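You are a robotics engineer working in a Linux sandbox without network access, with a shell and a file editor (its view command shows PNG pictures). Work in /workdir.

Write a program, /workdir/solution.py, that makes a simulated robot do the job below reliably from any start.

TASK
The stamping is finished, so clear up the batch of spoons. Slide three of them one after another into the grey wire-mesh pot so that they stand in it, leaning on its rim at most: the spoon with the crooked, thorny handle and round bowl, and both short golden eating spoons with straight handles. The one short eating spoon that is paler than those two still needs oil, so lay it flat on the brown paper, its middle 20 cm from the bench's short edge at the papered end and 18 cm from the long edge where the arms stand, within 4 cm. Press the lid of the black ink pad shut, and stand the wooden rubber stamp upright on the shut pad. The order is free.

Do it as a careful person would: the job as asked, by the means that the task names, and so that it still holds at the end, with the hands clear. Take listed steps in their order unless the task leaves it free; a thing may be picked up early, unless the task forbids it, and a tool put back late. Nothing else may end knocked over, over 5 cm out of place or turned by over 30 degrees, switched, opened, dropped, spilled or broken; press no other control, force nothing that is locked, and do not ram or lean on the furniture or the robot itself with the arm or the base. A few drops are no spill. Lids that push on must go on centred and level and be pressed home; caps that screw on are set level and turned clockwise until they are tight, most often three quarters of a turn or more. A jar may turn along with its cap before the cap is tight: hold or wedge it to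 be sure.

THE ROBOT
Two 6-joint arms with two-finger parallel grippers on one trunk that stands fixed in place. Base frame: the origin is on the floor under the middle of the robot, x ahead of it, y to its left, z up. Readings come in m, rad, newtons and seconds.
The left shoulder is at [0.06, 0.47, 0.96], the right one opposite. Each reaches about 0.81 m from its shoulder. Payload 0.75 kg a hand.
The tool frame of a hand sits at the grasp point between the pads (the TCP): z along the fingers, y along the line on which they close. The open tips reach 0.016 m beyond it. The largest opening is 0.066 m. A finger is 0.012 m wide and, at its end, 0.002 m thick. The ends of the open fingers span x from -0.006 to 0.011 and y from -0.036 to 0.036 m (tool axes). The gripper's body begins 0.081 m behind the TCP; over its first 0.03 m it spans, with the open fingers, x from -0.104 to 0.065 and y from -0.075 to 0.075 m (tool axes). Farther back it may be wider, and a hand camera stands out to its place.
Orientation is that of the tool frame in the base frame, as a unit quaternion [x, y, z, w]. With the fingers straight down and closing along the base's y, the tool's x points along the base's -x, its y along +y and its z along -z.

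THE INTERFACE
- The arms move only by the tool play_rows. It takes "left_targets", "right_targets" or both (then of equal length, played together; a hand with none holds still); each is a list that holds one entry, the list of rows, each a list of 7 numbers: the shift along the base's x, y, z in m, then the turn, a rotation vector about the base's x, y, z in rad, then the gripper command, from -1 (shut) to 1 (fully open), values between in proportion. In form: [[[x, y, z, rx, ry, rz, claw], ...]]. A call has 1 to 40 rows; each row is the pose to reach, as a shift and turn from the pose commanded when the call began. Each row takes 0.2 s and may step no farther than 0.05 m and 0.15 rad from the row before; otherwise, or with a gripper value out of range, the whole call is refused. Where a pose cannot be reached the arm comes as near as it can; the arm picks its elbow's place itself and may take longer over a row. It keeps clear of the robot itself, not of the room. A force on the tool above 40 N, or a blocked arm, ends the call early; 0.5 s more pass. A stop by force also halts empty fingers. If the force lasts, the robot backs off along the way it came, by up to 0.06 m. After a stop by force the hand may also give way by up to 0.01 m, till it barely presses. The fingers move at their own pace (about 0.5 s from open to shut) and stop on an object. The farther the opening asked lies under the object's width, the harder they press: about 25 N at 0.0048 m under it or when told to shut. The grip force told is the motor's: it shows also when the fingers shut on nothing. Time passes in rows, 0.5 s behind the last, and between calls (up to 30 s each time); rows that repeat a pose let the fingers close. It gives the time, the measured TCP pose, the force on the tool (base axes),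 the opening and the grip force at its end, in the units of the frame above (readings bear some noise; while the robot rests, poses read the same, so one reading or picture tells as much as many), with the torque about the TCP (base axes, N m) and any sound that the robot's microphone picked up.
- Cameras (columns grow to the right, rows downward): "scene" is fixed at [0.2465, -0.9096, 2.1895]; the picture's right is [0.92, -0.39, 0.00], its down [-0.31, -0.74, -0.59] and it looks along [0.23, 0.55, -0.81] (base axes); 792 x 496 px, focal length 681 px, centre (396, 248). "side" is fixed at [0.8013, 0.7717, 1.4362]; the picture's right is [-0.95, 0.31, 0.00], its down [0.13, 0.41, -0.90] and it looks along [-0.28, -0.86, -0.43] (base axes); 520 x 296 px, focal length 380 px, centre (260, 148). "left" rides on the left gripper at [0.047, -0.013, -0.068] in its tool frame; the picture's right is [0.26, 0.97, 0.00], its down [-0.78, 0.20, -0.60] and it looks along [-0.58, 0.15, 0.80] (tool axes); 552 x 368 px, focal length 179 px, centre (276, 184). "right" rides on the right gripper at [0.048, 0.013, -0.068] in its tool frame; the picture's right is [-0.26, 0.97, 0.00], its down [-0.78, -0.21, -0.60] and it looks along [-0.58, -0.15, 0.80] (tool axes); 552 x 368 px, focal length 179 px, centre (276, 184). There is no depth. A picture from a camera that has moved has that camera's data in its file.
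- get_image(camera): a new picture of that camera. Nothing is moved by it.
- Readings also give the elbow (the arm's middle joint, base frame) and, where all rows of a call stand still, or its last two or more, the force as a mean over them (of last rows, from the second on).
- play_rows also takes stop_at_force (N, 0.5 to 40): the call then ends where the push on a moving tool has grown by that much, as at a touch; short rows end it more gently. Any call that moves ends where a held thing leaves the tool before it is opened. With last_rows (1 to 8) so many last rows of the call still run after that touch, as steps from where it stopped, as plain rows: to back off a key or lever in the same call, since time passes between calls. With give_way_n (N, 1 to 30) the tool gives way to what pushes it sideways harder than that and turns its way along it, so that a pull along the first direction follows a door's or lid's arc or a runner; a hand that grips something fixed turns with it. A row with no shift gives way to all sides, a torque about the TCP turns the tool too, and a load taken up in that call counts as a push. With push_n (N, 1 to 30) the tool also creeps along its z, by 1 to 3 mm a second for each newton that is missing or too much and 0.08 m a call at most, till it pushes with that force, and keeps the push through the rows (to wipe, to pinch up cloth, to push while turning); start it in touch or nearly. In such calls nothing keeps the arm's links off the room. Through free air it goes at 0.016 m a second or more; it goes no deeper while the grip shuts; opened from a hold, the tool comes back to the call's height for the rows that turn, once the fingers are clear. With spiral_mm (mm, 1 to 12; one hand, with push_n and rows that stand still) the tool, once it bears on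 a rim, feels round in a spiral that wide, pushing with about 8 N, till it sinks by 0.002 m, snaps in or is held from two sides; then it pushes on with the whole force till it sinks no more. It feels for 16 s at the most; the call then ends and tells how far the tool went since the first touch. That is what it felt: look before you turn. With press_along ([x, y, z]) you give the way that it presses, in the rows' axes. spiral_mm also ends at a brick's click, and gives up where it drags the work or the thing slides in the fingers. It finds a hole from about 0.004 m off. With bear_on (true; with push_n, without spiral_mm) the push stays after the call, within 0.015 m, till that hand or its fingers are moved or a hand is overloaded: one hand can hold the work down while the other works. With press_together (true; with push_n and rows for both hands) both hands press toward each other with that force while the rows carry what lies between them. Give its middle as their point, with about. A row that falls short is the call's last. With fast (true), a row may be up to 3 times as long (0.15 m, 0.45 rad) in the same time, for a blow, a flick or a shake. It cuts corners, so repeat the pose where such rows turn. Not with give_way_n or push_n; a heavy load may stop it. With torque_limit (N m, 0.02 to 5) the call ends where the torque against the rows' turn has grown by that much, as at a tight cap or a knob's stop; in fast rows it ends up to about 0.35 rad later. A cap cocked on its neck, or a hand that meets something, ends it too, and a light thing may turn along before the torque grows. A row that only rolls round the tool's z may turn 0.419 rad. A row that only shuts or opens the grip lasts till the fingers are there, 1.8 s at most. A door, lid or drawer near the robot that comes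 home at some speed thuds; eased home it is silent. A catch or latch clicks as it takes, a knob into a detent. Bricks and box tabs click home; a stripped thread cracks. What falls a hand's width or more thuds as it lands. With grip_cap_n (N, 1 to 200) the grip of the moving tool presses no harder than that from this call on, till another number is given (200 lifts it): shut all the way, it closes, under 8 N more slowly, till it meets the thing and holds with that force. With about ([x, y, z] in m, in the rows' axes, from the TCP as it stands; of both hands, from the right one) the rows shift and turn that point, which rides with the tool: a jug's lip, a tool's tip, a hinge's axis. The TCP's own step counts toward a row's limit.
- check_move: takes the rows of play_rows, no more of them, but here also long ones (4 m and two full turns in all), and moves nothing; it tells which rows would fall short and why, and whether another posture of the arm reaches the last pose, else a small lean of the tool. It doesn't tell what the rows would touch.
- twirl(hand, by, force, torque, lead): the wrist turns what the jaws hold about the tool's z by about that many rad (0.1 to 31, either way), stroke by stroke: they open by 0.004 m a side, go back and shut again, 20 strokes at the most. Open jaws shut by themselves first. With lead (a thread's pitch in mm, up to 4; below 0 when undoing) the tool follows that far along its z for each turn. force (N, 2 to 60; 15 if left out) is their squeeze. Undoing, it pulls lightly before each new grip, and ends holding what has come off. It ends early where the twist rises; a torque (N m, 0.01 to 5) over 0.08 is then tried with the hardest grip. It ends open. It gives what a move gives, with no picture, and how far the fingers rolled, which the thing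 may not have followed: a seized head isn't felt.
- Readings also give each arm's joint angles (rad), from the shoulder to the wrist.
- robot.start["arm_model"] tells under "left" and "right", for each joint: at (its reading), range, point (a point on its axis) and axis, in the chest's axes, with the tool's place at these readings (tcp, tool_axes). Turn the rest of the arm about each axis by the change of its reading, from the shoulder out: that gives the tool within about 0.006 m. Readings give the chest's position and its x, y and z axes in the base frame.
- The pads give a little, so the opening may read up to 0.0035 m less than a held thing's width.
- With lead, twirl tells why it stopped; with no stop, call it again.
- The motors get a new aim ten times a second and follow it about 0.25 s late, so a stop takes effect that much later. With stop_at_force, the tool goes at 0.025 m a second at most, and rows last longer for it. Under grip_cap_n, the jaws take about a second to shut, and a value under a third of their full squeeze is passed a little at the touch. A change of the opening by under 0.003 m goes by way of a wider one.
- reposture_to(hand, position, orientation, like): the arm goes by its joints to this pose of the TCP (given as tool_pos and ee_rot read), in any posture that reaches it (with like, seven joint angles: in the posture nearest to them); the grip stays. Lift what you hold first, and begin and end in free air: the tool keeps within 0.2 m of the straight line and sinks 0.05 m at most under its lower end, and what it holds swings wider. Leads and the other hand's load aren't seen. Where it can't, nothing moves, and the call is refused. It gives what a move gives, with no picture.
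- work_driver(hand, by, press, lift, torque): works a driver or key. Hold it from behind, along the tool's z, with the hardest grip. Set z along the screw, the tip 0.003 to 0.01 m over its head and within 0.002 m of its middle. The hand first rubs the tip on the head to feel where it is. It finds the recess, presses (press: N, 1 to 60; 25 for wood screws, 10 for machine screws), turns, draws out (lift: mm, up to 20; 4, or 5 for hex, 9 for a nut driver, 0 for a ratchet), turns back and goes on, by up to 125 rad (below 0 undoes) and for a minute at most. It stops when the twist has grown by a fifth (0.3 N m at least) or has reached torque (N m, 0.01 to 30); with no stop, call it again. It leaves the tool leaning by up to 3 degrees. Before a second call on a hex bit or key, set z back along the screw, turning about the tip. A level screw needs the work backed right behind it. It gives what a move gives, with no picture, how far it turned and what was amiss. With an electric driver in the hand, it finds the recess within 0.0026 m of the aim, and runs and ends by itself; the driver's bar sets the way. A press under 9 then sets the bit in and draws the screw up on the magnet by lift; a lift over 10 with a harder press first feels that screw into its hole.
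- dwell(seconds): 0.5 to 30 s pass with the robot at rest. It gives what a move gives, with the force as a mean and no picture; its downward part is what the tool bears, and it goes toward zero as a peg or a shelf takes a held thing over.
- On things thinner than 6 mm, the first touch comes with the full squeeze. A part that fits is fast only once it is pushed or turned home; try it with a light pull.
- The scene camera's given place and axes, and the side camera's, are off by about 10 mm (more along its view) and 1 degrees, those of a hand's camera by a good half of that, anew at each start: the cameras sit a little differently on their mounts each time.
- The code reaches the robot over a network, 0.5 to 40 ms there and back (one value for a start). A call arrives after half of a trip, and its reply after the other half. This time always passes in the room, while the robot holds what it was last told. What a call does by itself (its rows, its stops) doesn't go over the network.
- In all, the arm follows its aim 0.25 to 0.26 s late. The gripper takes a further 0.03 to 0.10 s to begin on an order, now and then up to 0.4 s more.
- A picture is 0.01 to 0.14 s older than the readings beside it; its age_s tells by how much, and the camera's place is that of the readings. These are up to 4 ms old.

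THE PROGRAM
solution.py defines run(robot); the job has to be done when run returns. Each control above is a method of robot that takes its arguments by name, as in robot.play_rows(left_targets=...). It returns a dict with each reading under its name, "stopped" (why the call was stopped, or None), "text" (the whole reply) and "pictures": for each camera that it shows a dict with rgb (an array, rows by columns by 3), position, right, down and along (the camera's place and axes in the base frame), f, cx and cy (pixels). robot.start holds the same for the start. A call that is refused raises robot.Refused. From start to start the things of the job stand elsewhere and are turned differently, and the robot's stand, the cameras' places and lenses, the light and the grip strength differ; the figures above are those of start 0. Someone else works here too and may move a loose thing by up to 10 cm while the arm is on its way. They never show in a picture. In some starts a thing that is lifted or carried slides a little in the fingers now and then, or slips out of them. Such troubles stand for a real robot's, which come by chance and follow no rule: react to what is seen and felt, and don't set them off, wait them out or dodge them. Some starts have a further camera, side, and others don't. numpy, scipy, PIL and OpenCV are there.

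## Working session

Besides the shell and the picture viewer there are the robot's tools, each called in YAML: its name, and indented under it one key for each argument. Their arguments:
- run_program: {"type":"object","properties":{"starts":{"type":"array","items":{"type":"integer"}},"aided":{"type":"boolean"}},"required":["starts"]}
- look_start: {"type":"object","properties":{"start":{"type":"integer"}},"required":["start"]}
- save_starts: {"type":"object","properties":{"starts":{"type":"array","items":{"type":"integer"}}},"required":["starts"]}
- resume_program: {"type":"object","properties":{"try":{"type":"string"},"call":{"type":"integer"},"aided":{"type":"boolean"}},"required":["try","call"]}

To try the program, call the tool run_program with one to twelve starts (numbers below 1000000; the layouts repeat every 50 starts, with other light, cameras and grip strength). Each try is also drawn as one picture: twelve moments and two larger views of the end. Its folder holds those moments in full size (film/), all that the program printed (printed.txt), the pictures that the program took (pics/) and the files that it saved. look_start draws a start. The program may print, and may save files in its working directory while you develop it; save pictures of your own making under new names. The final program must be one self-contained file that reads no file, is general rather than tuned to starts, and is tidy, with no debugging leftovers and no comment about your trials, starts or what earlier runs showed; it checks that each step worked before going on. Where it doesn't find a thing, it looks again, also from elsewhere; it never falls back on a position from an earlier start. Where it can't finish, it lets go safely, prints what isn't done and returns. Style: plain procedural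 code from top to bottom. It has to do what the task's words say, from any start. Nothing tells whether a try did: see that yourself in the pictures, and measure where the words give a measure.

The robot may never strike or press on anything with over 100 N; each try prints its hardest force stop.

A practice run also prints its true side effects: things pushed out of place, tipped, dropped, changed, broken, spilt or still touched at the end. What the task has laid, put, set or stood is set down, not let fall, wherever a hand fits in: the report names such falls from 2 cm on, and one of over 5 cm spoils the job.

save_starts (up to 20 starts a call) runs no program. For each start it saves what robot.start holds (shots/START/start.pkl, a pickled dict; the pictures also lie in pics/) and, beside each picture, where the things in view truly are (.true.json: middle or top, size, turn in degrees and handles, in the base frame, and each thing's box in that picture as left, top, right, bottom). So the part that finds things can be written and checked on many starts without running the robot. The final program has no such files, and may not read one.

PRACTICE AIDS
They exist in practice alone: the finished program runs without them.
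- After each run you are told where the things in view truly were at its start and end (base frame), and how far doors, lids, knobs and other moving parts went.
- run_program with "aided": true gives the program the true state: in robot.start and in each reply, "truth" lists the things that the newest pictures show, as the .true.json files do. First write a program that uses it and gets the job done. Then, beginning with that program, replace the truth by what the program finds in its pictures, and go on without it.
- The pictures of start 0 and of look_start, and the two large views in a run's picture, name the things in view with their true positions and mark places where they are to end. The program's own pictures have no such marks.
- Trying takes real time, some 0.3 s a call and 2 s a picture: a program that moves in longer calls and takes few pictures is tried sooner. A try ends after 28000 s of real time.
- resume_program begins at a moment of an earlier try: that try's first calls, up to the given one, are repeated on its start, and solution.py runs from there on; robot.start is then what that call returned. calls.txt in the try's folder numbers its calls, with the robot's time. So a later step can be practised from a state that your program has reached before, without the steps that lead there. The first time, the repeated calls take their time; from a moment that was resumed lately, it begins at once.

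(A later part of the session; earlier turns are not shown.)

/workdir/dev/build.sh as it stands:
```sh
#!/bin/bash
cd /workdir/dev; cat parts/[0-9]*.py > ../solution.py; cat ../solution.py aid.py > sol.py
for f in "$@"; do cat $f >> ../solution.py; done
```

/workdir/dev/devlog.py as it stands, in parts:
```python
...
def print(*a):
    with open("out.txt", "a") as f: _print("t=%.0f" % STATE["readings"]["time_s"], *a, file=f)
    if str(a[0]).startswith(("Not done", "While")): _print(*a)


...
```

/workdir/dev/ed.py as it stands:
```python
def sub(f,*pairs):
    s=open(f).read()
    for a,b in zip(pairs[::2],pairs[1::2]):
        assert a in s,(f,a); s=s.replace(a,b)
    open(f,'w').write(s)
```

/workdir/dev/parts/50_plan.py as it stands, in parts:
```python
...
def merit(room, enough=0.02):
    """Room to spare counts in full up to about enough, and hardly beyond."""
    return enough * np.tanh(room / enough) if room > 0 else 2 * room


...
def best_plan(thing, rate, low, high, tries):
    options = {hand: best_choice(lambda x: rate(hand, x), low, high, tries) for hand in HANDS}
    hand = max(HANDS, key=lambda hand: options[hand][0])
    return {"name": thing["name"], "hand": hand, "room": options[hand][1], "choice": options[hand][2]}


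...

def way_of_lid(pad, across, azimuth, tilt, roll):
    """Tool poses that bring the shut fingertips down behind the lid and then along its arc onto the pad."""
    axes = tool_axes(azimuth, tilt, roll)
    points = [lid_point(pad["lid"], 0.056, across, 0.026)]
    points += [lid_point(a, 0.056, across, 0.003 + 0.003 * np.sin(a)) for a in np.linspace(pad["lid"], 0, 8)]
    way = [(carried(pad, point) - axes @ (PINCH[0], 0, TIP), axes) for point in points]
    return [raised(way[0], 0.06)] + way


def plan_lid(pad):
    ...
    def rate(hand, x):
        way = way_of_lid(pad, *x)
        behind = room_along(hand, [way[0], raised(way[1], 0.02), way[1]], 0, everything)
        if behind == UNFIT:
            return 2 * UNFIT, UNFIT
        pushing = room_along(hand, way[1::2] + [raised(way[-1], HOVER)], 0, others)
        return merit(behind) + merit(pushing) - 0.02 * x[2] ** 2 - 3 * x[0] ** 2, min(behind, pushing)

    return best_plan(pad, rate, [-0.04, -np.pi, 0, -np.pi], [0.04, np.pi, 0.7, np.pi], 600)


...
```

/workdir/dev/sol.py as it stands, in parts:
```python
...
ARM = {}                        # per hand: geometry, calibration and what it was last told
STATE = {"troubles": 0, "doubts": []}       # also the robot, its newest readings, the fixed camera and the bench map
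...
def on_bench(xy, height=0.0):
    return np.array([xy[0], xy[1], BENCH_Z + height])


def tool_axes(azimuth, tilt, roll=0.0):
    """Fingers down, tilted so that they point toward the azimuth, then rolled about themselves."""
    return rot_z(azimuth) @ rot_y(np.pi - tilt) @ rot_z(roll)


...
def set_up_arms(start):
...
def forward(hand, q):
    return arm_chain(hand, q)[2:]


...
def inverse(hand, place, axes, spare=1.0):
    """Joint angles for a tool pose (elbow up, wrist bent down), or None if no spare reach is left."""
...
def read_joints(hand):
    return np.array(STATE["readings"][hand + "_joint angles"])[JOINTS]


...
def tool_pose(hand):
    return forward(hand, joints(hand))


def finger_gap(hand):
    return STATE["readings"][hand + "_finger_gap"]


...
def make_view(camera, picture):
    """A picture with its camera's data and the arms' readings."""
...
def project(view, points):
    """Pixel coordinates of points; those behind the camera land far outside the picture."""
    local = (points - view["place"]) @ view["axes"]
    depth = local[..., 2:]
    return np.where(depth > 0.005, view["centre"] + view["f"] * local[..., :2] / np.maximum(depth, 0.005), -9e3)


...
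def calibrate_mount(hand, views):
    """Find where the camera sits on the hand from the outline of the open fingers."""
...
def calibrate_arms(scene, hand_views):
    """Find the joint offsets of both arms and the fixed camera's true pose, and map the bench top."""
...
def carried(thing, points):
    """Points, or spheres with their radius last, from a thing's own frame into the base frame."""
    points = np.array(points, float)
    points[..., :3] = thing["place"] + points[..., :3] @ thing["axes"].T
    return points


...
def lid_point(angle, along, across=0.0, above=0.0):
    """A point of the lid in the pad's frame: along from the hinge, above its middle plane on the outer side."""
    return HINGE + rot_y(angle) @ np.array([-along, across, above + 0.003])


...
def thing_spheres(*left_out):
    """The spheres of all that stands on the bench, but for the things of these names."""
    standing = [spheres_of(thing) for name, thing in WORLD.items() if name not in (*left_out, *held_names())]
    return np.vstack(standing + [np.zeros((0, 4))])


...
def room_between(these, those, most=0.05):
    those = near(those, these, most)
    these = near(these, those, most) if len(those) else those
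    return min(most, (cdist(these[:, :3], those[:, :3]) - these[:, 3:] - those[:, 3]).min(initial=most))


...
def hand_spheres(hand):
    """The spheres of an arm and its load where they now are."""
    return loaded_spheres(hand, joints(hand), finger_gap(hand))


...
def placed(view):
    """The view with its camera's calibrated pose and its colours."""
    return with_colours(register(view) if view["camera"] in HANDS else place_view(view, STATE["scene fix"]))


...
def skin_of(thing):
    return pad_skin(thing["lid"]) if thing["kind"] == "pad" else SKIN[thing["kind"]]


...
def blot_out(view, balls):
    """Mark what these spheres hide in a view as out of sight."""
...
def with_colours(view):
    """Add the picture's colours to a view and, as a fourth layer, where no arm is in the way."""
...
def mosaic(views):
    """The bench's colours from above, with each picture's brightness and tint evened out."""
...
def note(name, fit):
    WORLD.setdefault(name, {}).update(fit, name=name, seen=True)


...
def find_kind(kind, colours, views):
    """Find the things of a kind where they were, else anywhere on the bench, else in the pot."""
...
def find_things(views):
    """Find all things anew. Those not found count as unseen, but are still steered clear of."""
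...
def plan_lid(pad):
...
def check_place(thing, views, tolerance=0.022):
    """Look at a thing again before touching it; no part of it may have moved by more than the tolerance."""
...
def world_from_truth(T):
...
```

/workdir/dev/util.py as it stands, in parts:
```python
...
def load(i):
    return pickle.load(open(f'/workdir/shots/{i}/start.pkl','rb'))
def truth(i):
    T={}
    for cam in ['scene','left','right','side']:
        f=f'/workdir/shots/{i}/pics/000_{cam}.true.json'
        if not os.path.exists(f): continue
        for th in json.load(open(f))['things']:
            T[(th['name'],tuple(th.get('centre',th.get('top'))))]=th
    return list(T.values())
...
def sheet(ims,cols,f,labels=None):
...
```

View /tmp/mont.png

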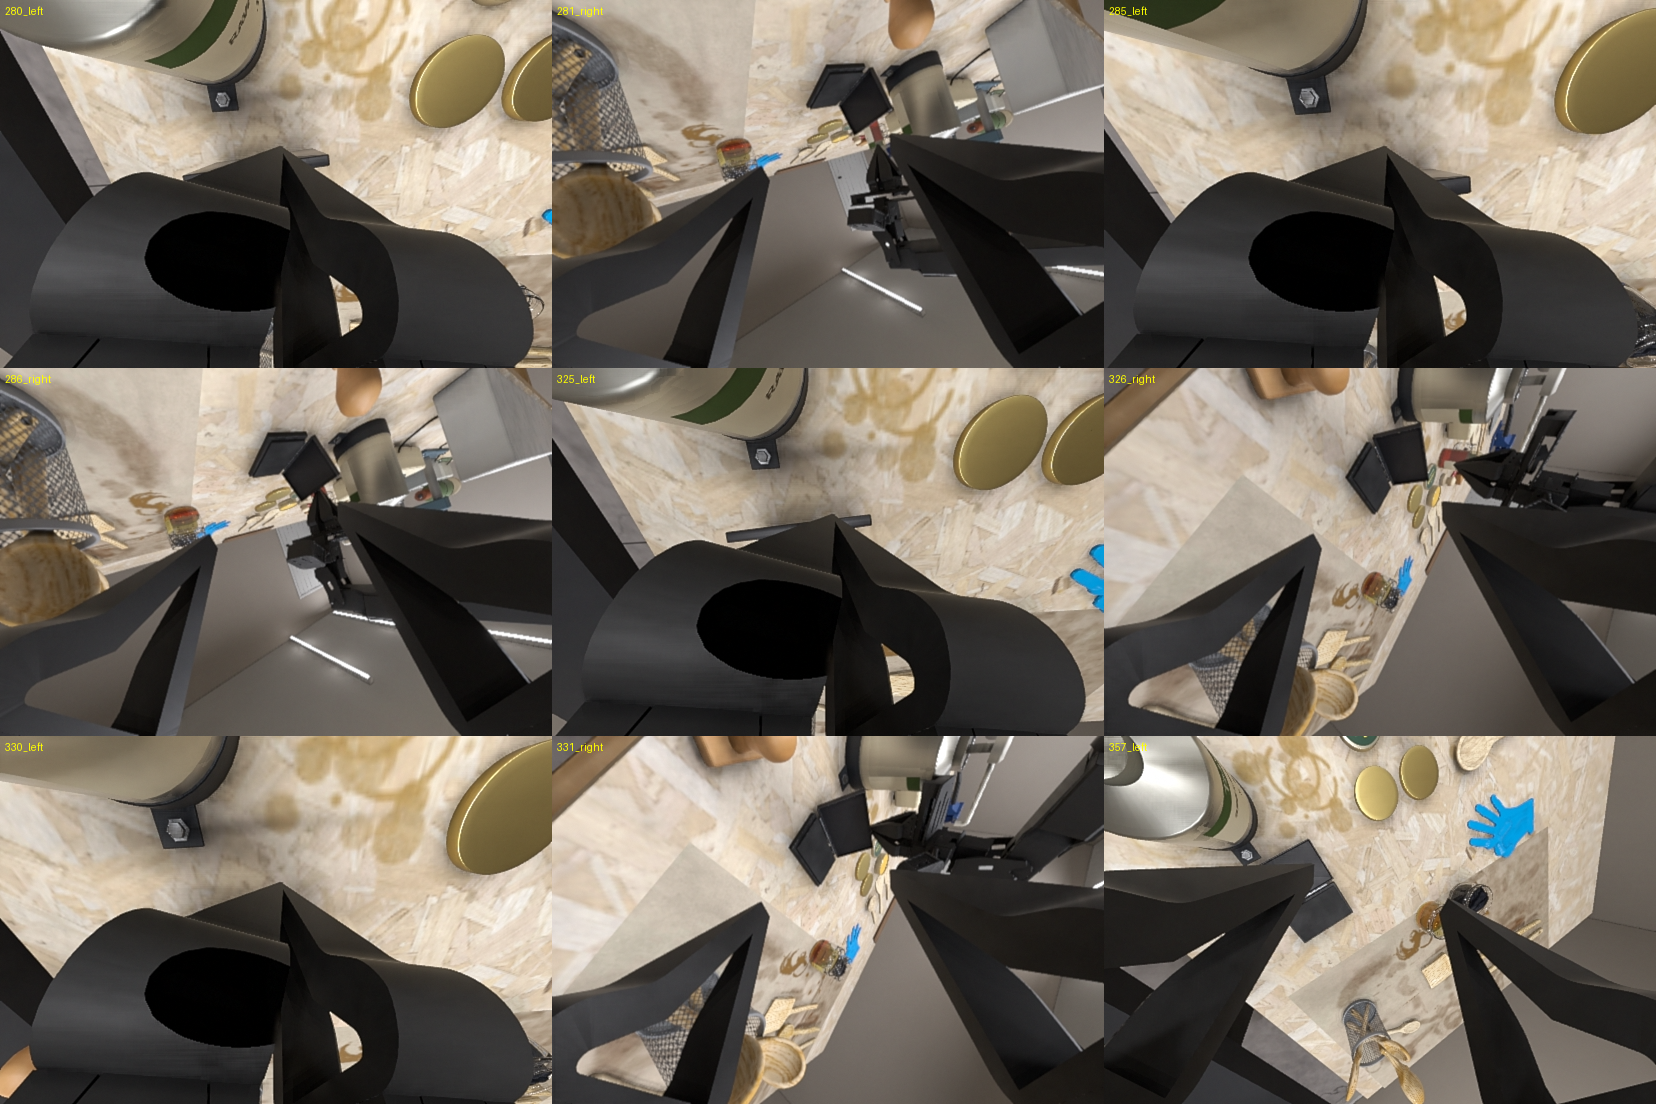

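```bash
cd /workdir/dev; cat parts/20_camera.py | sed -n 1,140p; cat parts/40_fit.py; cat ../runs/042_start119/pics/285_left.json
```

```text
# ---------------------------------------------------------------- cameras

CELL = 0.002                    # the grid on which pictures of the bench top are compared
GRID = np.stack(np.meshgrid(np.arange(0.16, 0.96, CELL), np.arange(-0.56, 0.68, CELL), indexing="ij"), -1)


def make_view(camera, picture):
    """A picture with its camera's data and the arms' readings."""
    axes = np.array([picture["right"], picture["down"], picture["along"]], float).T
    view = {"camera": camera, "rgb": np.ascontiguousarray(picture["rgb"][..., :3]), "f": picture["f"],
            "centre": np.array([picture["cx"], picture["cy"]]), "place": np.array(picture["position"], float),
            "axes": Rotation.from_matrix(axes).as_matrix(),
            "arms": {hand: (read_joints(hand), finger_gap(hand)) for hand in HANDS}}
    if camera in HANDS:
        view["joints"], view["gap"] = view["arms"][camera]
    return view


def place_view(view, correction):
    """The view with its camera where the joint offsets, or the fixed camera's shift and turn, put it."""
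    if view["camera"] in HANDS:
        place, axes = forward(view["camera"], view["joints"] + correction)
        mount_place, mount_axes = ARM[view["camera"]]["mount"]
        return dict(view, place=place + axes @ mount_place, axes=axes @ mount_axes)
    return dict(view, **shifted(STATE["scene given"], correction))


def shifted(camera, change):
    return {"place": camera["place"] + change[:3], "axes": rot_vec(change[3:]) @ camera["axes"]}


def project(view, points):
    """Pixel coordinates of points; those behind the camera land far outside the picture."""
    local = (points - view["place"]) @ view["axes"]
    depth = local[..., 2:]
    return np.where(depth > 0.005, view["centre"] + view["f"] * local[..., :2] / np.maximum(depth, 0.005), -9e3)


def back_project(view, pixels, z=BENCH_Z):
    rays = np.c_[(pixels - view["centre"]) / view["f"], np.ones(len(pixels))] @ view["axes"].T
    return view["place"] + rays * ((z - view["place"][2]) / rays[:, 2:])


def grain_at(points, view):
    """How much of the bench top one pixel covers at these points."""
    return length(points - view["place"]) ** 2 / (view["place"][2] - BENCH_Z) / view["f"]


def sample(image, pixels):
    """Interpolated values of an image at pixel coordinates of any shape; zero outside it."""
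    flat = (pixels.reshape(-1, 2) - 0.5).astype(np.float32)
    block = np.zeros(((len(flat) // 1024 + 1) * 1024, 2), np.float32)
    block[:len(flat)] = flat
    values = cv2.remap(image, block.reshape(-1, 1024, 2), None, cv2.INTER_LINEAR)
    return values.reshape(len(block), -1)[:len(flat)].reshape(pixels.shape[:-1] + image.shape[2:])


def blur(image, sigma):
    return cv2.GaussianBlur(image, (0, 0), sigma)


def grow(mask, size):
    return cv2.dilate(mask.astype(np.uint8), np.ones((size, size), np.uint8)) > 0


def plane(cells, height=0.0):
    return np.dstack([cells, np.full(cells.shape[:2], BENCH_Z + height)])


# ---------------------------------------------------------------- calibration

def finger_edges(gap):
    """The fingers' outer, end and inner edges that a hand's camera sees, as pairs of tool points."""
    edges = []
    for side in (-1, 1):
        y = side * gap / 2
        front, back = (0.0085, y, 0.0162), (-0.0012, y, 0.0162)
        three = [((0.0085, y + side * 0.0022, 0.0162), (0.0148, y + side * 0.0147, -0.0138)),
                 (back, front), ((-0.0187, y + side * 0.0047, -0.0338), back)]
        edges += [edge[::side] for edge in three]
    return np.array(edges)


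def edge_normals(ends):
    along = ends[..., 1, :] - ends[..., 0, :]
    return np.stack([along[..., 1], -along[..., 0]], -1) / length(along)[..., None]


def calibrate_mount(hand, views):
    """Find where the camera sits on the hand from the outline of the open fingers."""
    place, axes = forward(hand, views[0]["joints"])
    given = dict(views[0], place=axes.T @ (views[0]["place"] - place), axes=axes.T @ views[0]["axes"])
    grey = np.max([view["rgb"].mean(2) for view in views], 0).astype(np.float32)
    edges = finger_edges(views[0]["gap"])
    which = np.repeat(np.arange(6), [14, 3, 14] * 2)
    share = np.concatenate([np.linspace(0.15, 0.85, n) for n in [14, 3, 14] * 2])[:, None]
    points = edges[which, 0] * (1 - share) + edges[which, 1] * share

    outward = edge_normals(project(given, edges))[which]
    shifts = np.array(list(itertools.product(np.arange(-0.018, 0.019, 0.0015), repeat=3)))
    pixels = project(given, points - shifts[:, None])
    soft = np.clip(blur(grey, 1.5), 40, 100)
    contrast = (sample(soft, pixels + 3 * outward) - sample(soft, pixels - 3 * outward)).mean(1)
    change = np.r_[shifts[contrast.argmax()], 0, 0, 0]

    for reach in (6, 3):
        camera = dict(given, **shifted(given, change))
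        outward = edge_normals(project(camera, edges))[which][:, None]
        across = project(camera, points)[:, None] + np.arange(-reach, reach, 0.25)[:, None] * outward
        step = sample(grey, across + 0.75 * outward) - sample(grey, across - 0.75 * outward)
        found = across[np.arange(len(points)), step.argmax(1)]

        def misses(x):
            ends = project(dict(given, **shifted(given, x)), edges)
            return ((found - ends[which, 0]) * edge_normals(ends)[which]).sum(1, keepdims=True)

        change = robust_fit(misses, change, 0, np.repeat([0.01, 0.007], 3), (4, 2, 1, 1, 0.6, 0.6))
    if np.median(abs(misses(change))) > 1:
        raise Trouble("the fingers of the %s hand were not found in its pictures" % hand)
    mount = shifted(given, change)
    ARM[hand]["mount"] = mount["place"], mount["axes"]


def finger_mask(view):
    """Where in a hand's picture its own fingers are."""
    mount_place, mount_axes = ARM[view["camera"]]["mount"]
    ends = project(dict(view, place=mount_place, axes=mount_axes), finger_edges(view["gap"]))
    wedges = np.zeros(view["rgb"].shape[:2], np.uint8)
    for side, three in zip((-1, 1), (ends[:3], ends[3:])):
        outer, _, inner = three[:, ::side]
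        corners = [outer[0] + 12 * (outer[1] - outer[0]), outer[0], inner[1], inner[1] + 12 * (inner[0] - inner[1])]
        cv2.fillPoly(wedges, [np.int32(corners)], 1)
    below = np.arange(len(wedges))[:, None] > ends[..., 1].min() + 25
    soft = blur(view["rgb"].astype(np.float32), 1)
    black = (view["rgb"].max(2) < 90) & (soft[..., 0] < 1.3 * soft[..., 2] + 6)
    return grow(wedges, 7) | grow(black & below & grow(wedges, 91), 5)


def bench_texture(view):
    """The fine pattern of the bench top on the grid, and how far each cell can be trusted."""
# ---------------------------------------------------------------- fitting shapes to pictures

# A skin is a list of surface points with their normals. Where a normal stands square to the line of
# sight, the point lies on the outline, and the picture must show the thing's contrast across it.

def tube_skin(rows, sides):
    """The skin of a tube along x; rows hold x, the middle's y and z, half the width and half the height."""
    way = ring(1, 0, sides)[:, :2]
    skin = []
    for a, b in zip(rows, rows[1:]):
        normal = np.c_[way @ (a - b)[1:3] + length(a[3:] * way) - length(b[3:] * way), (b[0] - a[0]) * way]
        count = int(length(b - a) / 0.011) + 1
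        for share in (np.arange(count) + 0.5) / count:
            row = a + share * (b - a)
            across = row[1:3] + row[3:] ** 2 * way / length(row[3:] * way)[:, None]
            skin.append(np.c_[np.full(sides, row[0]), across, normal / length(normal)[:, None]])
    return np.vstack(skin)


def spoon_skin(kind):
    x, low, high = OUTLINE[kind].T
    under, over = edges_at(PROFILE[kind], x)
    rows = np.c_[x, (low + high) / 2, (under + over) / 2, (high - low) / 2, (over - under) / 2]
    caps = rows[[0, -1]] * (1, 1, 1, 0.1, 0.1) + np.outer((-1, 1), (0.0005, 0, 0, 0, 0))
    return tube_skin(np.vstack([caps[0], rows, caps[1]]), 8)


def round_skin(profile, sides):
    """The skin of an upright round thing; its profile holds heights and radii in mm."""
    return tube_skin(np.array([(z, 0, 0, r, r) for z, r in profile]) / 1000, sides)[:, [1, 2, 0, 4, 5, 3]]


def box_skin(low, high):
    skin = []
    for axis in range(3):
        count = int((high[axis] - low[axis]) / 0.014) + 1
        for normal in np.roll(ring(1, 0, 12) @ rot_z(np.pi / 12), axis + 1, 1):
            points = np.tile(np.where(normal > 0, high, low), (count, 1))
            points[:, axis] = low[axis] + (np.arange(count) + 0.5) / count * (high[axis] - low[axis])
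            skin.append(np.c_[points, np.tile(normal, (count, 1))])
    return np.vstack(skin)


def pad_skin(angle):
    lid = box_skin((-LID_LENGTH, -PAD_HALF[1] - 0.001, 0.002), (0, PAD_HALF[1] + 0.001, SHUT_HEIGHT - HINGE[2]))
    lid = np.c_[HINGE + lid[:, :3] @ rot_y(angle).T, lid[:, 3:] @ rot_y(angle).T]
    return np.vstack([box_skin((*-PAD_HALF, 0.001), (*PAD_HALF, 0.011)), lid])


SKIN = {
    "eating spoon": spoon_skin("eating spoon"),
    "thorn spoon": spoon_skin("thorn spoon"),
    "pot": round_skin([(0, 36), (0.5, 38), (2, 39.3), (4, 39.5), (94, 39.5), (96, 40), (97.5, 39), (98, 37)], 20),
    "stamp": np.vstack([box_skin((-0.03, -0.0115, 0.003), (0.03, 0.0115, 0.017)), round_skin(
        [(20, 8), (32, 8), (45, 11.5), (57, 15.3), (63, 16), (69, 14.6), (74, 10.8), (77, 6), (78, 1)], 12)]),
}


def skin_of(thing):
    return pad_skin(thing["lid"]) if thing["kind"] == "pad" else SKIN[thing["kind"]]


# Colours are brightness, yellowness and redness, all logarithmic. Per kind: how they mix to its contrast.
COLOURS = np.array([(1 / 3, 1 / 3, 1 / 3), (0.5, 0.5, -1), (1, -1, 0)], np.float32).T
CONTRAST = {"eating spoon": (3, 5, 0), "thorn spoon": (2, 5, 0), "lifted spoon": (0.5, 6, 0), "pot": (-1.5, -6, 0),
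            "stamp": (0, 2, 6), "pad": (-1.2, 0, 0)}


def blot_out(view, balls):
    """Mark what these spheres hide in a view as out of sight."""
    depth = ((balls[:, :3] - view["place"]) @ view["axes"])[:, 2]
    pixels = project(view, balls[:, :3])
    hidden = np.zeros(view["rgb"].shape[:2], np.uint8)
    for pixel, radius in zip(pixels[depth > 0.03], (view["f"] * balls[:, 3] / np.maximum(depth, 0.03))[depth > 0.03]):
        cv2.circle(hidden, (int(pixel[0]), int(pixel[1])), int(radius + 1), 1, -1)
    colours = view["colours"].copy()
    colours[hidden > 0, 3] = 0
    return dict(view, colours=colours)


def with_colours(view):
    """Add the picture's colours to a view and, as a fourth layer, where no arm is in the way."""
    colours = np.log(blur(view["rgb"].astype(np.float32), 0.7) + 12) @ COLOURS
    clear = ~finger_mask(view) if view["camera"] in HANDS else np.ones(colours.shape[:2])
    view = dict(view, colours=np.dstack([colours, clear]).astype(np.float32))
    for hand, (q, gap) in view["arms"].items():
        if hand != view["camera"]:
            upper = np.linspace(ARM[hand]["shoulder"], arm_chain(hand, q)[0], 6)
            view = blot_out(view, np.vstack([arm_spheres(hand, q + ARM[hand]["offset"], gap), spheres(upper, 0.05)]))
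    return view


def outline_contrast(thing, places, axes, views, span):
    """Per pose: the summed contrast along the outlines in all views, and the sum of the weights in sight."""
    skin, slender = skin_of(thing), thing["kind"] in OUTLINE
    mix = CONTRAST["lifted spoon" if slender and places[0, 2] > BENCH_Z + 0.03 else thing["kind"]]
    turned = axes.transpose(0, 2, 1).astype(np.float32)
    points = places[:, None].astype(np.float32) + skin[:, :3].astype(np.float32) @ turned
    normals = skin[:, 3:].astype(np.float32) @ turned
    total, in_sight = np.zeros((2, len(places)))
    for view in views:
        rays = points - view["place"].astype(np.float32)
        distance = length(rays)
        facing = np.einsum("ijk,ijk->ij", rays, normals) / distance
        pose, point = np.nonzero(abs(facing) < 0.45)
        grain = distance[pose, point] / view["f"]
        step = np.maximum(span, 1.2 * grain)[:, None] * normals[pose, point]
        inner, outer = (sample(view["colours"], project(view, points[pose, point] + s)) for s in (-step, step))
        weight = (np.minimum(inner[:, 3], outer[:, 3]) > 0.99) * (1 - (facing[pose, point] / 0.45) ** 2)
        weight /= 1 + (grain / 0.002) ** 2
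        if slender:
            weight *= 1 - ((rays[pose, point] * turned[pose, 0]).sum(1) / distance[pose, point]) ** 2
        total += np.bincount(pose, weight * np.tanh((inner - outer)[:, :3] @ mix), len(places))
        in_sight += np.bincount(pose, weight, len(places))
    return total, in_sight


def score_of(thing, views, span=0.0025):
    """The mean contrast along the thing's outlines."""
    total, in_sight = outline_contrast(thing, thing["place"][None], thing["axes"][None], views, span)
    return total[0] / (in_sight[0] + 0.02 * len(skin_of(thing)))


def fit_skin(thing, poses, low, high, views, tries, span=0.0025):
    """The thing in that pose, out of poses(x) for x within a box, that fits best, with its score."""
    def worths(x):
        batches = [x[k:k + 500] for k in range(0, len(x), 500)]
        return np.concatenate([outline_contrast(thing, *poses(batch), views, span)[0] for batch in batches])

    places, axes = poses(evolve(worths, low, high, tries, 2 * len(low) ** 2)[1][None])
    fit = dict(thing, place=places[0], axes=axes[0])
    return dict(fit, score=score_of(fit, views, span))


def turns(vectors):
    return Rotation.from_rotvec(vectors).as_matrix()


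def fit_standing(thing, views, shift, turn, span=0.0025):
    """The thing shifted and turned on its support so that it fits the views best, with that fit's score."""
    def poses(x):
        return thing["place"] + x * (1, 1, 0), turns(x * UP) @ thing["axes"]

    box = np.array([shift, shift, turn])
    return fit_skin(thing, poses, -box, box, views, 200, span)


def fit_propped(spoon, views):
    """A lying spoon that may rest on something with one end."""
    def poses(x):
        return spoon["place"] + x[:, :3], turns(x[:, 3:] @ spoon["axes"].T) @ spoon["axes"]

    box = np.array([0.006, 0.006, 0.012, 0.3, 0.15, 0.06])
    return fit_skin(spoon, poses, box * (-1, -1, -0.2, -1, -1, -1), box, views, 300)


def fit_lid(pad, views):
    """The pad with its lid at the angle that fits best; outlines that the pictures lack count against an angle."""
    def worth(fit):
        total, in_sight = outline_contrast(fit, pad["place"][None], pad["axes"][None], views, 0.0025)
        return total[0] - 0.3 * in_sight[0]

    fit = max((dict(pad, lid=angle) for angle in np.arange(0, np.pi, 0.035)), key=worth)
    return dict(fit, score=score_of(fit, views))


# How far a thing may shift and turn in tool axes: as the fingers seat it, and if it slides in them.
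SEATING = {"spoon": np.array([(0.006, 0.004, 0.005, 0.4, 0.16, 0.19), (0.03, 0.004, 0.013, 0.45, 0.8, 0.35)]),
           "stamp": np.array([(0.003, 0.003, 0.004, 0.04, 0.06, 0.12), (0.008, 0.004, 0.016, 0.15, 0.8, 0.4)])}


def fit_in_hand(hand, views, slid):
    """The held thing where it fits the views best."""
    place, axes = tool_pose(hand)
    thing = in_hand(ARM[hand]["held"], place, axes)
    pivot = place + axes @ PINCH

    def poses(x):
        turn = turns(x[:, 3:] @ axes.T)
        return pivot + x[:, :3] @ axes.T + turn @ (thing["place"] - pivot), turn @ thing["axes"]

    box = SEATING[thing["kind"].split()[-1]][int(slid)]
    return fit_skin(thing, poses, -box, box, views, 3000 if slid else 600)


def fit_in_pot(spoon, views):
    """The spoon where it fits the views best with its handle's end in the pot and its stem within the rim."""
    for other in WORLD.values():
        if in_pot(other) and other["name"] != spoon["name"]:
            views = [blot_out(view, spheres_of(other)) for view in views]
    end = OUTLINE[spoon["kind"]][0]
    end = np.array([end[0], end[1:].mean(), SPOON_MIDDLE[spoon["kind"]]])

    def poses(x):
        foot, top = (v * 0.036 / np.maximum(length(v), 1)[:, None] for v in (x[:, :2], x[:, 2:4]))
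        over = top - foot
        angles = np.c_[np.arctan2(over[:, 1], over[:, 0]), -np.arctan2(POT_HEIGHT - x[:, 4], length(over))]
        axes = Rotation.from_euler("ZYX", np.c_[angles, x[:, 5] - angles[:, 0]]).as_matrix()
        return WORLD["pot"]["place"] + np.c_[foot, x[:, 4]] - axes @ end, axes

    low, high = [-1, -1, -1, -1, POT_FLOOR, -np.pi], [1, 1, 1, 1, 0.03, np.pi]
    return fit_skin(spoon, poses, low, high, views, 6000, 0.003)


{"position": [0.5461, 0.3894, 1.0349], "right": [0.9981, -0.04, 0.0451], "down": [-0.0561, -0.889, 0.4544], "along": [0.0219, -0.4561, -0.8897], "f": 179.0, "cx": 276.0, "cy": 184.0, "age_s": 0.036}
```

```bash
cd /workdir/dev; cat util.py | head -30; cat show.py; sed -n 140,230p parts/20_camera.py
```

```text
import json,pickle,os
import numpy as np, cv2
from PIL import Image
np.set_printoptions(precision=4,suppress=True,linewidth=160)
def load(i):
    return pickle.load(open(f'/workdir/shots/{i}/start.pkl','rb'))
def truth(i):
    T={}
    for cam in ['scene','left','right','side']:
        f=f'/workdir/shots/{i}/pics/000_{cam}.true.json'
        if not os.path.exists(f): continue
        for th in json.load(open(f))['things']:
            T[(th['name'],tuple(th.get('centre',th.get('top'))))]=th
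    return list(T.values())
def proj(p,P):
    d=np.asarray(P,float)-p['position']
    z=d@p['along']
    return np.stack([p['cx']+p['f']*(d@p['right'])/z,p['cy']+p['f']*(d@p['down'])/z],-1)
def rect(p,z=0.88,x0=0.22,x1=0.82,y0=-0.45,y1=0.55,res=0.001):
    xs=np.arange(x1,x0,-res); ys=np.arange(y1,y0,-res)
    X,Y=np.meshgrid(xs,ys,indexing='ij')
    uv=proj(p,np.stack([X,Y,X*0+z],-1)).astype(np.float32)
    return cv2.remap(p['rgb'],uv[...,0]-0.5,uv[...,1]-0.5,cv2.INTER_CUBIC)
def save(a,f): Image.fromarray(np.ascontiguousarray(a)).save(f)
def sheet(ims,cols,f,labels=None):
    h=max(a.shape[0] for a in ims); w=max(a.shape[1] for a in ims)
    rows=(len(ims)+cols-1)//cols
    S=np.zeros((rows*h,cols*w,3),np.uint8)
    for k,a in enumerate(ims):
        if a.ndim==2: a=np.dstack([a]*3)
from util import *
import sys
def logof(run): return pickle.load(open(f'/workdir/runs/{run}/log.pkl','rb'))
if __name__=='__main__':
    LOG,ARM,STATE=logof(sys.argv[1])
    if len(sys.argv)==2:
        for i,l in enumerate(LOG): print(i,'%.0f'%l['time'],l['view']['camera'],l['stack'][-2],[h for h in l['held'] if l['held'][h]],end=' | ')
    else:
        I=list(map(int,sys.argv[2:])); sheet([LOG[i]['view']['rgb'] for i in I],2,'/tmp/a.png',I)
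    """The fine pattern of the bench top on the grid, and how far each cell can be trusted."""
    points = plane(GRID)
    pixels = project(view, points)
    height = view["place"][2] - BENCH_Z
    grey = np.log(view["rgb"].astype(np.float32).mean(2) + 8)
    grey = blur(grey, np.clip(0.4 * CELL * view["f"] / height, 0.3, 1.5))
    usable = ~grow(view["rgb"].max(2) < 65, 5)
    if view["camera"] in HANDS:
        usable &= ~finger_mask(view)
    distance = length(points - view["place"])
    in_sight = ((sample(usable.astype(np.float32), pixels) > 0.99) & (distance < 2.6 * height)).astype(np.float32)
    flat = sample(grey, pixels) * in_sight
    fine, coarse = (blur(flat, s) / (blur(in_sight, s) + 1e-4) for s in (0.8, 4))
    trust = in_sight / (1 + (grain_at(points, view) / 0.003) ** 2).astype(np.float32)
    return np.tanh((fine - coarse) / 0.04) * in_sight, trust


def match_patches(texture, reference, reach, half, stride):
    """Pairs of places on the grid at which two textures show the same patch of bench."""
    (pattern, trust), (other, other_trust) = texture, reference
    size = 2 * half + 1
    shared = cv2.blur(((trust > 0) & grow(other_trust > 0, reach)).astype(np.float32), (size, size)) > 0.9
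    padded = np.pad(other, reach + half)
    here, there = [], []
    for i, j in np.argwhere(shared[half:-half:stride, half:-half:stride]) * stride + half:
        patch = pattern[i - half:i + half + 1, j - half:j + half + 1]
        fit = cv2.matchTemplate(padded[i:i + size + 2 * reach, j:j + size + 2 * reach], patch, cv2.TM_CCOEFF_NORMED)
        a, b = np.unravel_index(fit.argmax(), fit.shape)
        if fit[a, b] > 0.45 and 0 < min(a, b) and max(a, b) < 2 * reach:
            lines = fit[a - 1:a + 2, b], fit[a, b - 1:b + 2]
            part = [(v[0] - v[2]) / min(2 * (v[0] - 2 * v[1] + v[2]), -1e-6) for v in lines]
            here.append(GRID[i, j])
            there.append(GRID[i, j] + (np.array([a, b]) + part - reach) * CELL)
    lift = np.full((len(here), 1), BENCH_Z)
    return np.c_[np.reshape(here, (-1, 2)), lift], np.c_[np.reshape(there, (-1, 2)), lift]


def consistent(here, there):
    """Those pairs of places that agree on one mapping of the bench's plane."""
    if len(here) >= 12:
        agree = cv2.findHomography(here[:, :2], there[:, :2], cv2.RANSAC, 0.003, maxIters=5000)[1]
        if agree is not None and agree.sum() >= 12:
            return here[agree.ravel() > 0], there[agree.ravel() > 0]
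    return here[:0], there[:0]


OFFSET_SPREAD = np.array([0.01, 0.012, 0.02, 0.025, 0.035, 0.04])    # how far off the joints' readings may be
PLAY = np.array([0.002, 0.002, 0.003, 0.005, 0.005, 0.005])          # and how much that varies between poses


def calibrate_arms(scene, hand_views):
    """Find the joint offsets of both arms and the fixed camera's true pose, and map the bench top."""
    STATE["scene given"] = {"place": scene["place"], "axes": scene["axes"]}
    views = [scene] + hand_views
    spread = np.r_[OFFSET_SPREAD, OFFSET_SPREAD, [0.012] * 3, [0.015] * 3, np.tile(PLAY, len(hand_views))]
    fix = np.zeros(len(spread))

    def corrected(x):
        x = x.reshape(-1, 6)
        return [place_view(scene, x[2])] + [place_view(view, x[HANDS.index(view["camera"])] + play)
                                            for view, play in zip(hand_views, x[3:])]

    def misses(x):
        now = corrected(x)
        return np.vstack([back_project(now[i], a) - back_project(now[j], b) for i, a, j, b in links])[:, :2]

    for reach, half, stride, scales in ((40, 14, 14, (0.05, 0.02, 0.01, 0.005, 0.003)),
                                        (6, 12, 12, (0.005, 0.003, 0.002)), (3, 10, 10, (0.002, 0.0015, 0.001))):
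        now = corrected(fix)
        textures = [bench_texture(view) for view in now]
        links = []
        for j, i in itertools.combinations(range(len(views)), 2):
            here, there = consistent(*match_patches(textures[i], textures[j], reach, half, stride))
            few = slice(None, None, len(here) // 60 + 1)
            if len(here):
                links.append((i, project(now[i], here[few]), j, project(now[j], there[few])))
        for hand in HANDS:
            if sum(len(a) for i, a, _, _ in links if views[i]["camera"] == hand) < 50:
                raise Trouble("the %s hand could not be calibrated on the bench top" % hand)
        fix = robust_fit(misses, fix, 0, spread, scales)
    for hand, offset in zip(HANDS, fix.reshape(-1, 6)):
        ARM[hand]["offset"] = ARM[hand]["usual offset"] = offset
    STATE["scene fix"] = fix[12:18]
    views = corrected(fix)
    patterns, trusts = np.array([bench_texture(view) for view in views]).transpose(1, 0, 2, 3)
    STATE["map"] = (patterns * trusts).sum(0) / (trusts.sum(0) + 0.2), trusts.sum(0)
    return views


def register(view):
    """Line a hand's picture up with the bench map, which also trims that arm's offsets where it now is."""
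```

```bash
cd /workdir/dev; cat > replay.py <<'E'
# offline replay of a clean run from its saved pictures
from util import *
import sol as S, glob
st0=load(0); S.STATE['readings']=st0; S.set_up_arms(st0)
def nominal(hand,run):
    p=json.load(open(f'/workdir/shots/0/pics/000_{hand}.json'))
    place,axes=S.forward(hand,np.array(st0[hand+'_joint angles'])[S.JOINTS])
    ca=S.Rotation.from_matrix(np.array([p['right'],p['down'],p['along']]).T).as_matrix()
    return axes.T@(np.array(p['position'])-place),axes.T@ca
def pic(run,name):
    p=json.load(open(f'/workdir/runs/{run}/pics/{name}.json')); p['rgb']=np.array(Image.open(f'/workdir/runs/{run}/pics/{name}.png').convert('RGB')); return p
def joints_of(run,name):
    hand=name.split('_')[1]; p=pic(run,name); mp,ma=nominal(hand,run)
    axes=S.Rotation.from_matrix(np.array([p['right'],p['down'],p['along']]).T).as_matrix()@ma.T
    keep=S.ARM[hand]['offset']; S.ARM[hand]['offset']=np.zeros(6)
    q=S.inverse(hand,np.array(p['position'])-axes@mp,axes,-0.6); S.ARM[hand]['offset']=keep
    return q
def set_arms(run,names,gaps={}):
    R=dict(st0)
    for h in S.HANDS:
        q=next((joints_of(run,n) for n in names if n.endswith(h)),S.REST)
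        R[h+'_joint angles']=list(np.insert(q,2,0)); R[h+'_finger_gap']=gaps.get(h,0.066)
    S.STATE['readings']=R
def raw(run,name): return S.make_view(name.split('_')[1],pic(run,name))
def names(run): return sorted(os.path.basename(f)[:-4] for f in glob.glob(f'/workdir/runs/{run}/pics/*.png') if not os.path.basename(f).startswith('000'))
def survey_views(run,ns):
    V=[]
    for n in ns: set_arms(run,[n]); V.append(raw(run,n))
    if 'map' in S.STATE: return [S.placed(v) for v in V[-1:]+V[:-1]]
    for h in S.HANDS: S.calibrate_mount(h,[v for v in V if v['camera']==h])
    return [S.with_colours(v) for v in S.calibrate_arms(V[-1],V[:-1])]
def first(run):
    ns=names(run); k=[n.endswith('scene') for n in ns].index(True)
    try: S.find_things(survey_views(run,ns[:k+1]))
    except S.Trouble as e: print('trouble',e)
def together(run,ns,gaps={}):
    set_arms(run,ns,gaps); return [S.placed(raw(run,n)) for n in ns]
def tell(t): return '%s %s yaw %.1f %s score %.2f'%(t['name'],(1000*t['place']).round(1),np.degrees(np.arctan2(t['axes'][1,0],t['axes'][0,0])),'lid %.1f'%np.degrees(t['lid']) if 'lid' in t else '',t.get('score',0))
def draw(view,things,hand=None):
    im=view['rgb'].copy()
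    for t in things:
        for p in S.project(view,S.carried(t,S.skin_of(t)[:,:3])): cv2.circle(im,(int(p[0]),int(p[1])),0,(0,255,0),-1)
    if hand:
        for p in S.project(view,S.hand_spheres(hand)[:20,:3]): cv2.circle(im,(int(p[0]),int(p[1])),1,(255,0,0),-1)
    return im
E
cat > /tmp/r119.py <<'E'
import sys; sys.path.insert(0,'/workdir/dev')
from replay import *
run='042_start119'; first(run); W=S.WORLD
for k in ('pad','bottle','stamp'): print(tell(W[k]))
ims=[]
for ns in (['280_left','281_right','282_scene'],['285_left','286_right','287_scene'],'s',['325_left','326_right','327_scene'],['330_left','331_right','332_scene']):
    if ns=='s':
        N=names(run); V=survey_views(run,N[N.index('294_right'):N.index('319_scene')+1]); S.find_kind('pad',S.mosaic(V),V); print('survey',tell(W['pad'])); continue
    V=together(run,ns,{'left':0.0}); V=V[:1]+[S.blot_out(v,S.hand_spheres('left')) for v in V[1:]]
    try: S.check_place(W['pad'],V,0.01)
    except S.Trouble as e: print(e)
    p,a=S.tool_pose('left'); tip=p+a@(0.0035,0,0.016)
    print(ns[0],tell(W['pad']),'tip',(1000*tip).round(1),'z axis',a[:,2].round(2),'y axis',a[:,1].round(2),'offset',S.ARM['left']['offset'].round(3),'room',S.room_between(S.hand_spheres('left'),S.thing_spheres()))
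    im=draw(V[1],[W['pad']],'left'); c=S.project(V[1],W['pad']['place']+(0,0,.05)).astype(int)
    ims.append(cv2.resize(im[max(c[1]-70,0):max(c[1]-70,0)+140,c[0]-70:c[0]+70],None,fx=3,fy=3,interpolation=cv2.INTER_CUBIC))
sheet(ims,4,'/tmp/a.png')
E
time python3 /tmp/r119.py
```

```text
pad [535.3 288.4 880. ] yaw 94.2 lid 100.3 score 0.53
bottle [496. 452. 880.] yaw 0.0  score 0.00
stamp [365.7 239.3 880. ] yaw 68.4  score 0.63
280_left pad [535.5 287.9 880. ] yaw 94.4 lid 98.3 score 0.50 tip [549.4 363.5 997.2] z axis [ 0.    0.2  -0.98] y axis [ 0.95 -0.32 -0.06] offset [-0.002  0.001 -0.003 -0.012  0.027 -0.038] room 0.029815919417083427
the pad is no longer where it was
285_left pad [537.2 278.6 880. ] yaw 95.4 lid 108.3 score 0.57 tip [546.  362.9 947. ] z axis [ 0.03  0.19 -0.98] y axis [ 0.95 -0.32 -0.03] offset [-0.001  0.    -0.003 -0.013  0.027 -0.036] room 0.008173968110067036
survey pad [536.6 276.9 880. ] yaw 95.5 lid 110.3 score 0.50
325_left pad [536.4 277.5 880. ] yaw 92.4 lid 110.3 score 0.52 tip [555.1 361.2 996.4] z axis [ 0.03  0.13 -0.99] y axis [ 0.95 -0.3  -0.01] offset [-0.002 -0.    -0.002 -0.011  0.026 -0.037] room 0.025300313582236826
the pad is no longer where it was
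330_left pad [533.3 266.1 880. ] yaw 91.0 lid 120.3 score 0.56 tip [557.1 363.6 934.3] z axis [ 0.06  0.14 -0.99] y axis [ 0.95 -0.3   0.01] offset [-0.001  0.    -0.002 -0.013  0.027 -0.035] room 0.005974727997451368
real	0m35.704s
user	0m37.210s
sys	0m0.816s
```

View /tmp/a.png

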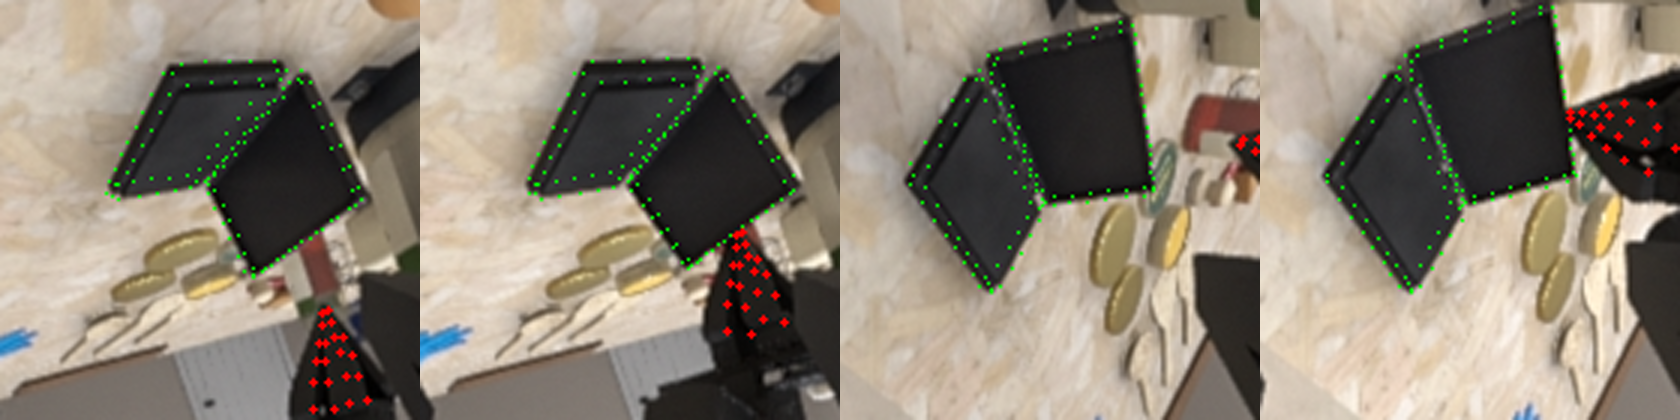

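```bash
cd /workdir/dev
cat > t_lid.py <<'E'
from util import *
import sol as S, time, sys
def world(s):
    st=load(s); S.STATE['readings']=st; S.set_up_arms(st); S.STATE['troubles']=0
    W=S.WORLD; W.clear(); W.update(S.world_from_truth(truth(s)))
    S.STATE['corner']=c=np.array([t for t in truth(s) if t['name'].startswith('paper')][0]['top'][:2])+(-.26,-.04)-(.18,.2)
    S.note('clutter',{"kind": "clutter", "place": S.on_bench(c), "axes": np.eye(3)})
    return W
if __name__=='__main__':
    for s in map(int,sys.argv[1:]):
        W=world(s); t=time.time(); p=S.plan_lid(W['pad']); pad=W['pad']
        print(s,p['hand'][0],'%.1f'%(1000*p['room']),p['choice'].round(3),'pad',pad['place'][:2],'%.0f'%np.degrees(np.arctan2(pad['axes'][1,0],pad['axes'][0,0])),'%.1fs'%(time.time()-t),flush=True)
E
export OMP_NUM_THREADS=1; (python3 t_lid.py $(seq 0 24) > /tmp/l1.txt & python3 t_lid.py $(seq 25 49) > /tmp/l2.txt; wait); cat /tmp/l1.txt /tmp/l2.txt | sort -k3 -n | awk 'NR<=22'; cat /tmp/l1.txt /tmp/l2.txt | sort -k3 -n | awk 'NR>22{printf "%s:%s ",$1,$3}'
```

```text
19 l 2.0 [-0.003  1.696  0.186 -2.554] pad [0.539 0.285] 95 1.1s
27 l 2.8 [-0.016 -0.658  0.274  2.589] pad [0.524 0.142] -88 0.8s
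26 l 6.3 [ 0.012 -1.189  0.351 -1.116] pad [0.518 0.185] 4 0.8s
17 l 8.9 [-0.001 -1.124  0.009 -0.673] pad [0.468 0.264] -30 1.1s
2 l 9.5 [-0.015  2.059  0.228 -2.64 ] pad [0.444 0.291] -6 1.1s
39 l 10.4 [-0.011  0.133  0.305  1.692] pad [0.495 0.14 ] -98 0.9s
49 l 10.5 [-0.009  1.009  0.123  2.044] pad [0.5   0.286] -63 1.0s
40 l 11.5 [ 0.016 -0.075  0.228  0.94 ] pad [0.496 0.272] 126 1.2s
8 l 11.6 [ 0.013 -0.016  0.254  2.543] pad [0.509 0.244] 136 1.2s
13 l 11.7 [-0.006  0.468  0.243  1.983] pad [0.51  0.204] -93 1.0s
20 l 11.8 [0.04  1.159 0.319 0.972] pad [0.505 0.409] -163 1.3s
45 l 12.0 [-0.008  0.648  0.192  2.243] pad [0.482 0.19 ] -96 1.1s
41 l 12.9 [0.001 1.029 0.168 2.802] pad [0.52  0.261] -104 1.2s
11 l 13.3 [-0.013  0.313  0.285  2.232] pad [0.557 0.188] -114 1.0s
22 l 13.4 [ 0.008 -0.665  0.239  0.446] pad [0.458 0.249] 121 1.3s
46 l 13.5 [-0.005  0.587  0.267  2.308] pad [0.572 0.27 ] -103 1.0s
14 l 13.9 [ 0.002 -0.784  0.212  3.142] pad [0.472 0.235] 137 1.3s
34 l 14.0 [-0.001  2.908  0.208  3.142] pad [0.348 0.166] -14 1.2s
30 l 14.1 [ 0.    -1.985  0.25   0.01 ] pad [0.388 0.156] 66 1.3s
6 l 14.1 [-0.001  1.084  0.393  3.142] pad [0.558 0.338] -86 1.0s
4 l 14.3 [ 0.007 -1.504  0.266  0.27 ] pad [0.521 0.157] 79 1.0s
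21 l 14.4 [-0.038 -2.245  0.301 -0.541] pad [0.333 0.208] 77 1.3s
25:14.4 32:14.5 24:14.7 0:14.9 15:15.0 23:15.0 28:15.0 29:15.0 33:15.0 43:15.0 9:15.0 18:15.1 3:15.1 35:15.1 36:15.1 38:15.1 48:15.1 7:15.1 31:15.2 42:15.2 10:15.3 12:15.3 37:15.3 1:15.4 44:15.6 47:16.0 16:16.3 5:16.7 
```

```bash
cd /workdir/dev; cp -r parts /tmp/parts_v2; python3 - <<'E'
from ed import sub
sub('parts/50_plan.py',
'''def way_of_lid(pad, across, azimuth, tilt, roll):
    """Tool poses that bring the shut fingertips down behind the lid and then along its arc onto the pad."""
    axes = tool_axes(azimuth, tilt, roll)
    points = [lid_point(pad["lid"], 0.056, across, 0.026)]
''','''def way_of_lid(pad, behind, across, azimuth, tilt, roll):
    """Tool poses that bring the shut fingertips down behind the lid and then along its arc onto the pad."""
    axes = tool_axes(azimuth, tilt, roll)
    points = [lid_point(pad["lid"], 0.058, across, behind)]
''',
'''        return merit(behind) + merit(pushing) - 0.02 * x[2] ** 2 - 3 * x[0] ** 2, min(behind, pushing)

    return best_plan(pad, rate, [-0.04, -np.pi, 0, -np.pi], [0.04, np.pi, 0.7, np.pi], 600)
''','''        return 2 * merit(behind) + merit(pushing) - 0.015 * x[3] ** 2 - 3 * x[1] ** 2, min(behind, pushing)

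    return best_plan(pad, rate, [0.024, -0.04, -np.pi, 0, -np.pi], [0.045, 0.04, np.pi, 0.8, np.pi], 1500)
''')
E
cat ed.py; ./build.sh; export OMP_NUM_THREADS=1; (python3 t_lid.py $(seq 0 24) > /tmp/l1.txt & python3 t_lid.py $(seq 25 49) > /tmp/l2.txt; wait); cat /tmp/l1.txt /tmp/l2.txt | sort -k3 -n | awk 'NR<=16'; cat /tmp/l1.txt /tmp/l2.txt | sort -k3 -n | awk 'NR>16{printf "%s:%s ",$1,$3}'
```

```text
def sub(f,*pairs):
    s=open(f).read()
    for a,b in zip(pairs[::2],pairs[1::2]):
        assert a in s,(f,a); s=s.replace(a,b)
    open(f,'w').write(s)
19 l 11.9 [ 0.045 -0.024  1.269  0.316  3.141] pad [0.539 0.285] 95 2.6s
27 l 16.1 [ 0.045 -0.009 -0.453  0.415  1.719] pad [0.524 0.142] -88 2.9s
20 l 16.4 [0.031 0.04  1.001 0.332 1.648] pad [0.505 0.409] -163 2.8s
26 l 19.2 [ 0.045  0.011 -0.912  0.428 -0.846] pad [0.518 0.185] 4 2.6s
2 l 21.1 [ 0.045 -0.019  1.28   0.123  2.279] pad [0.444 0.291] -6 3.3s
6 l 22.0 [ 0.045 -0.012  0.823  0.475  3.051] pad [0.558 0.338] -86 2.7s
17 l 23.3 [ 0.045 -0.002 -0.385  0.145  0.119] pad [0.468 0.264] -30 2.5s
39 l 24.5 [ 0.045 -0.013 -0.384  0.334  1.218] pad [0.495 0.14 ] -98 3.2s
49 l 25.1 [ 0.045 -0.007  0.     0.165  1.065] pad [0.5   0.286] -63 2.4s
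21 l 25.2 [ 0.045 -0.04   2.961  0.106  3.142] pad [0.333 0.208] 77 3.0s
13 l 25.4 [ 0.045 -0.006 -0.288  0.241  1.293] pad [0.51  0.204] -93 2.9s
40 l 26.6 [0.045 0.011 0.417 0.317 3.086] pad [0.496 0.272] 126 3.0s
45 l 27.0 [ 0.045 -0.006 -0.07   0.213  1.559] pad [0.482 0.19 ] -96 2.8s
41 l 27.1 [ 0.045  0.001 -0.109  0.088  1.693] pad [0.52  0.261] -104 2.9s
16 l 27.2 [ 0.045 -0.019  1.122  0.392 -2.867] pad [0.458 0.29 ] -65 2.8s
11 l 27.7 [ 0.045 -0.012 -0.094  0.342  0.199] pad [0.557 0.188] -114 2.5s
46:27.9 34:28.4 31:28.6 22:28.7 0:29.3 30:29.4 5:29.4 8:29.5 9:30.0 14:30.3 25:30.4 1:30.6 28:30.8 32:31.2 43:31.2 7:31.2 4:31.3 24:31.6 44:31.7 15:31.8 18:31.8 23:31.8 35:31.8 38:31.8 3:31.9 36:31.9 48:31.9 42:32.2 29:32.3 37:32.4 33:32.5 12:32.7 47:33.0 10:33.3 
```

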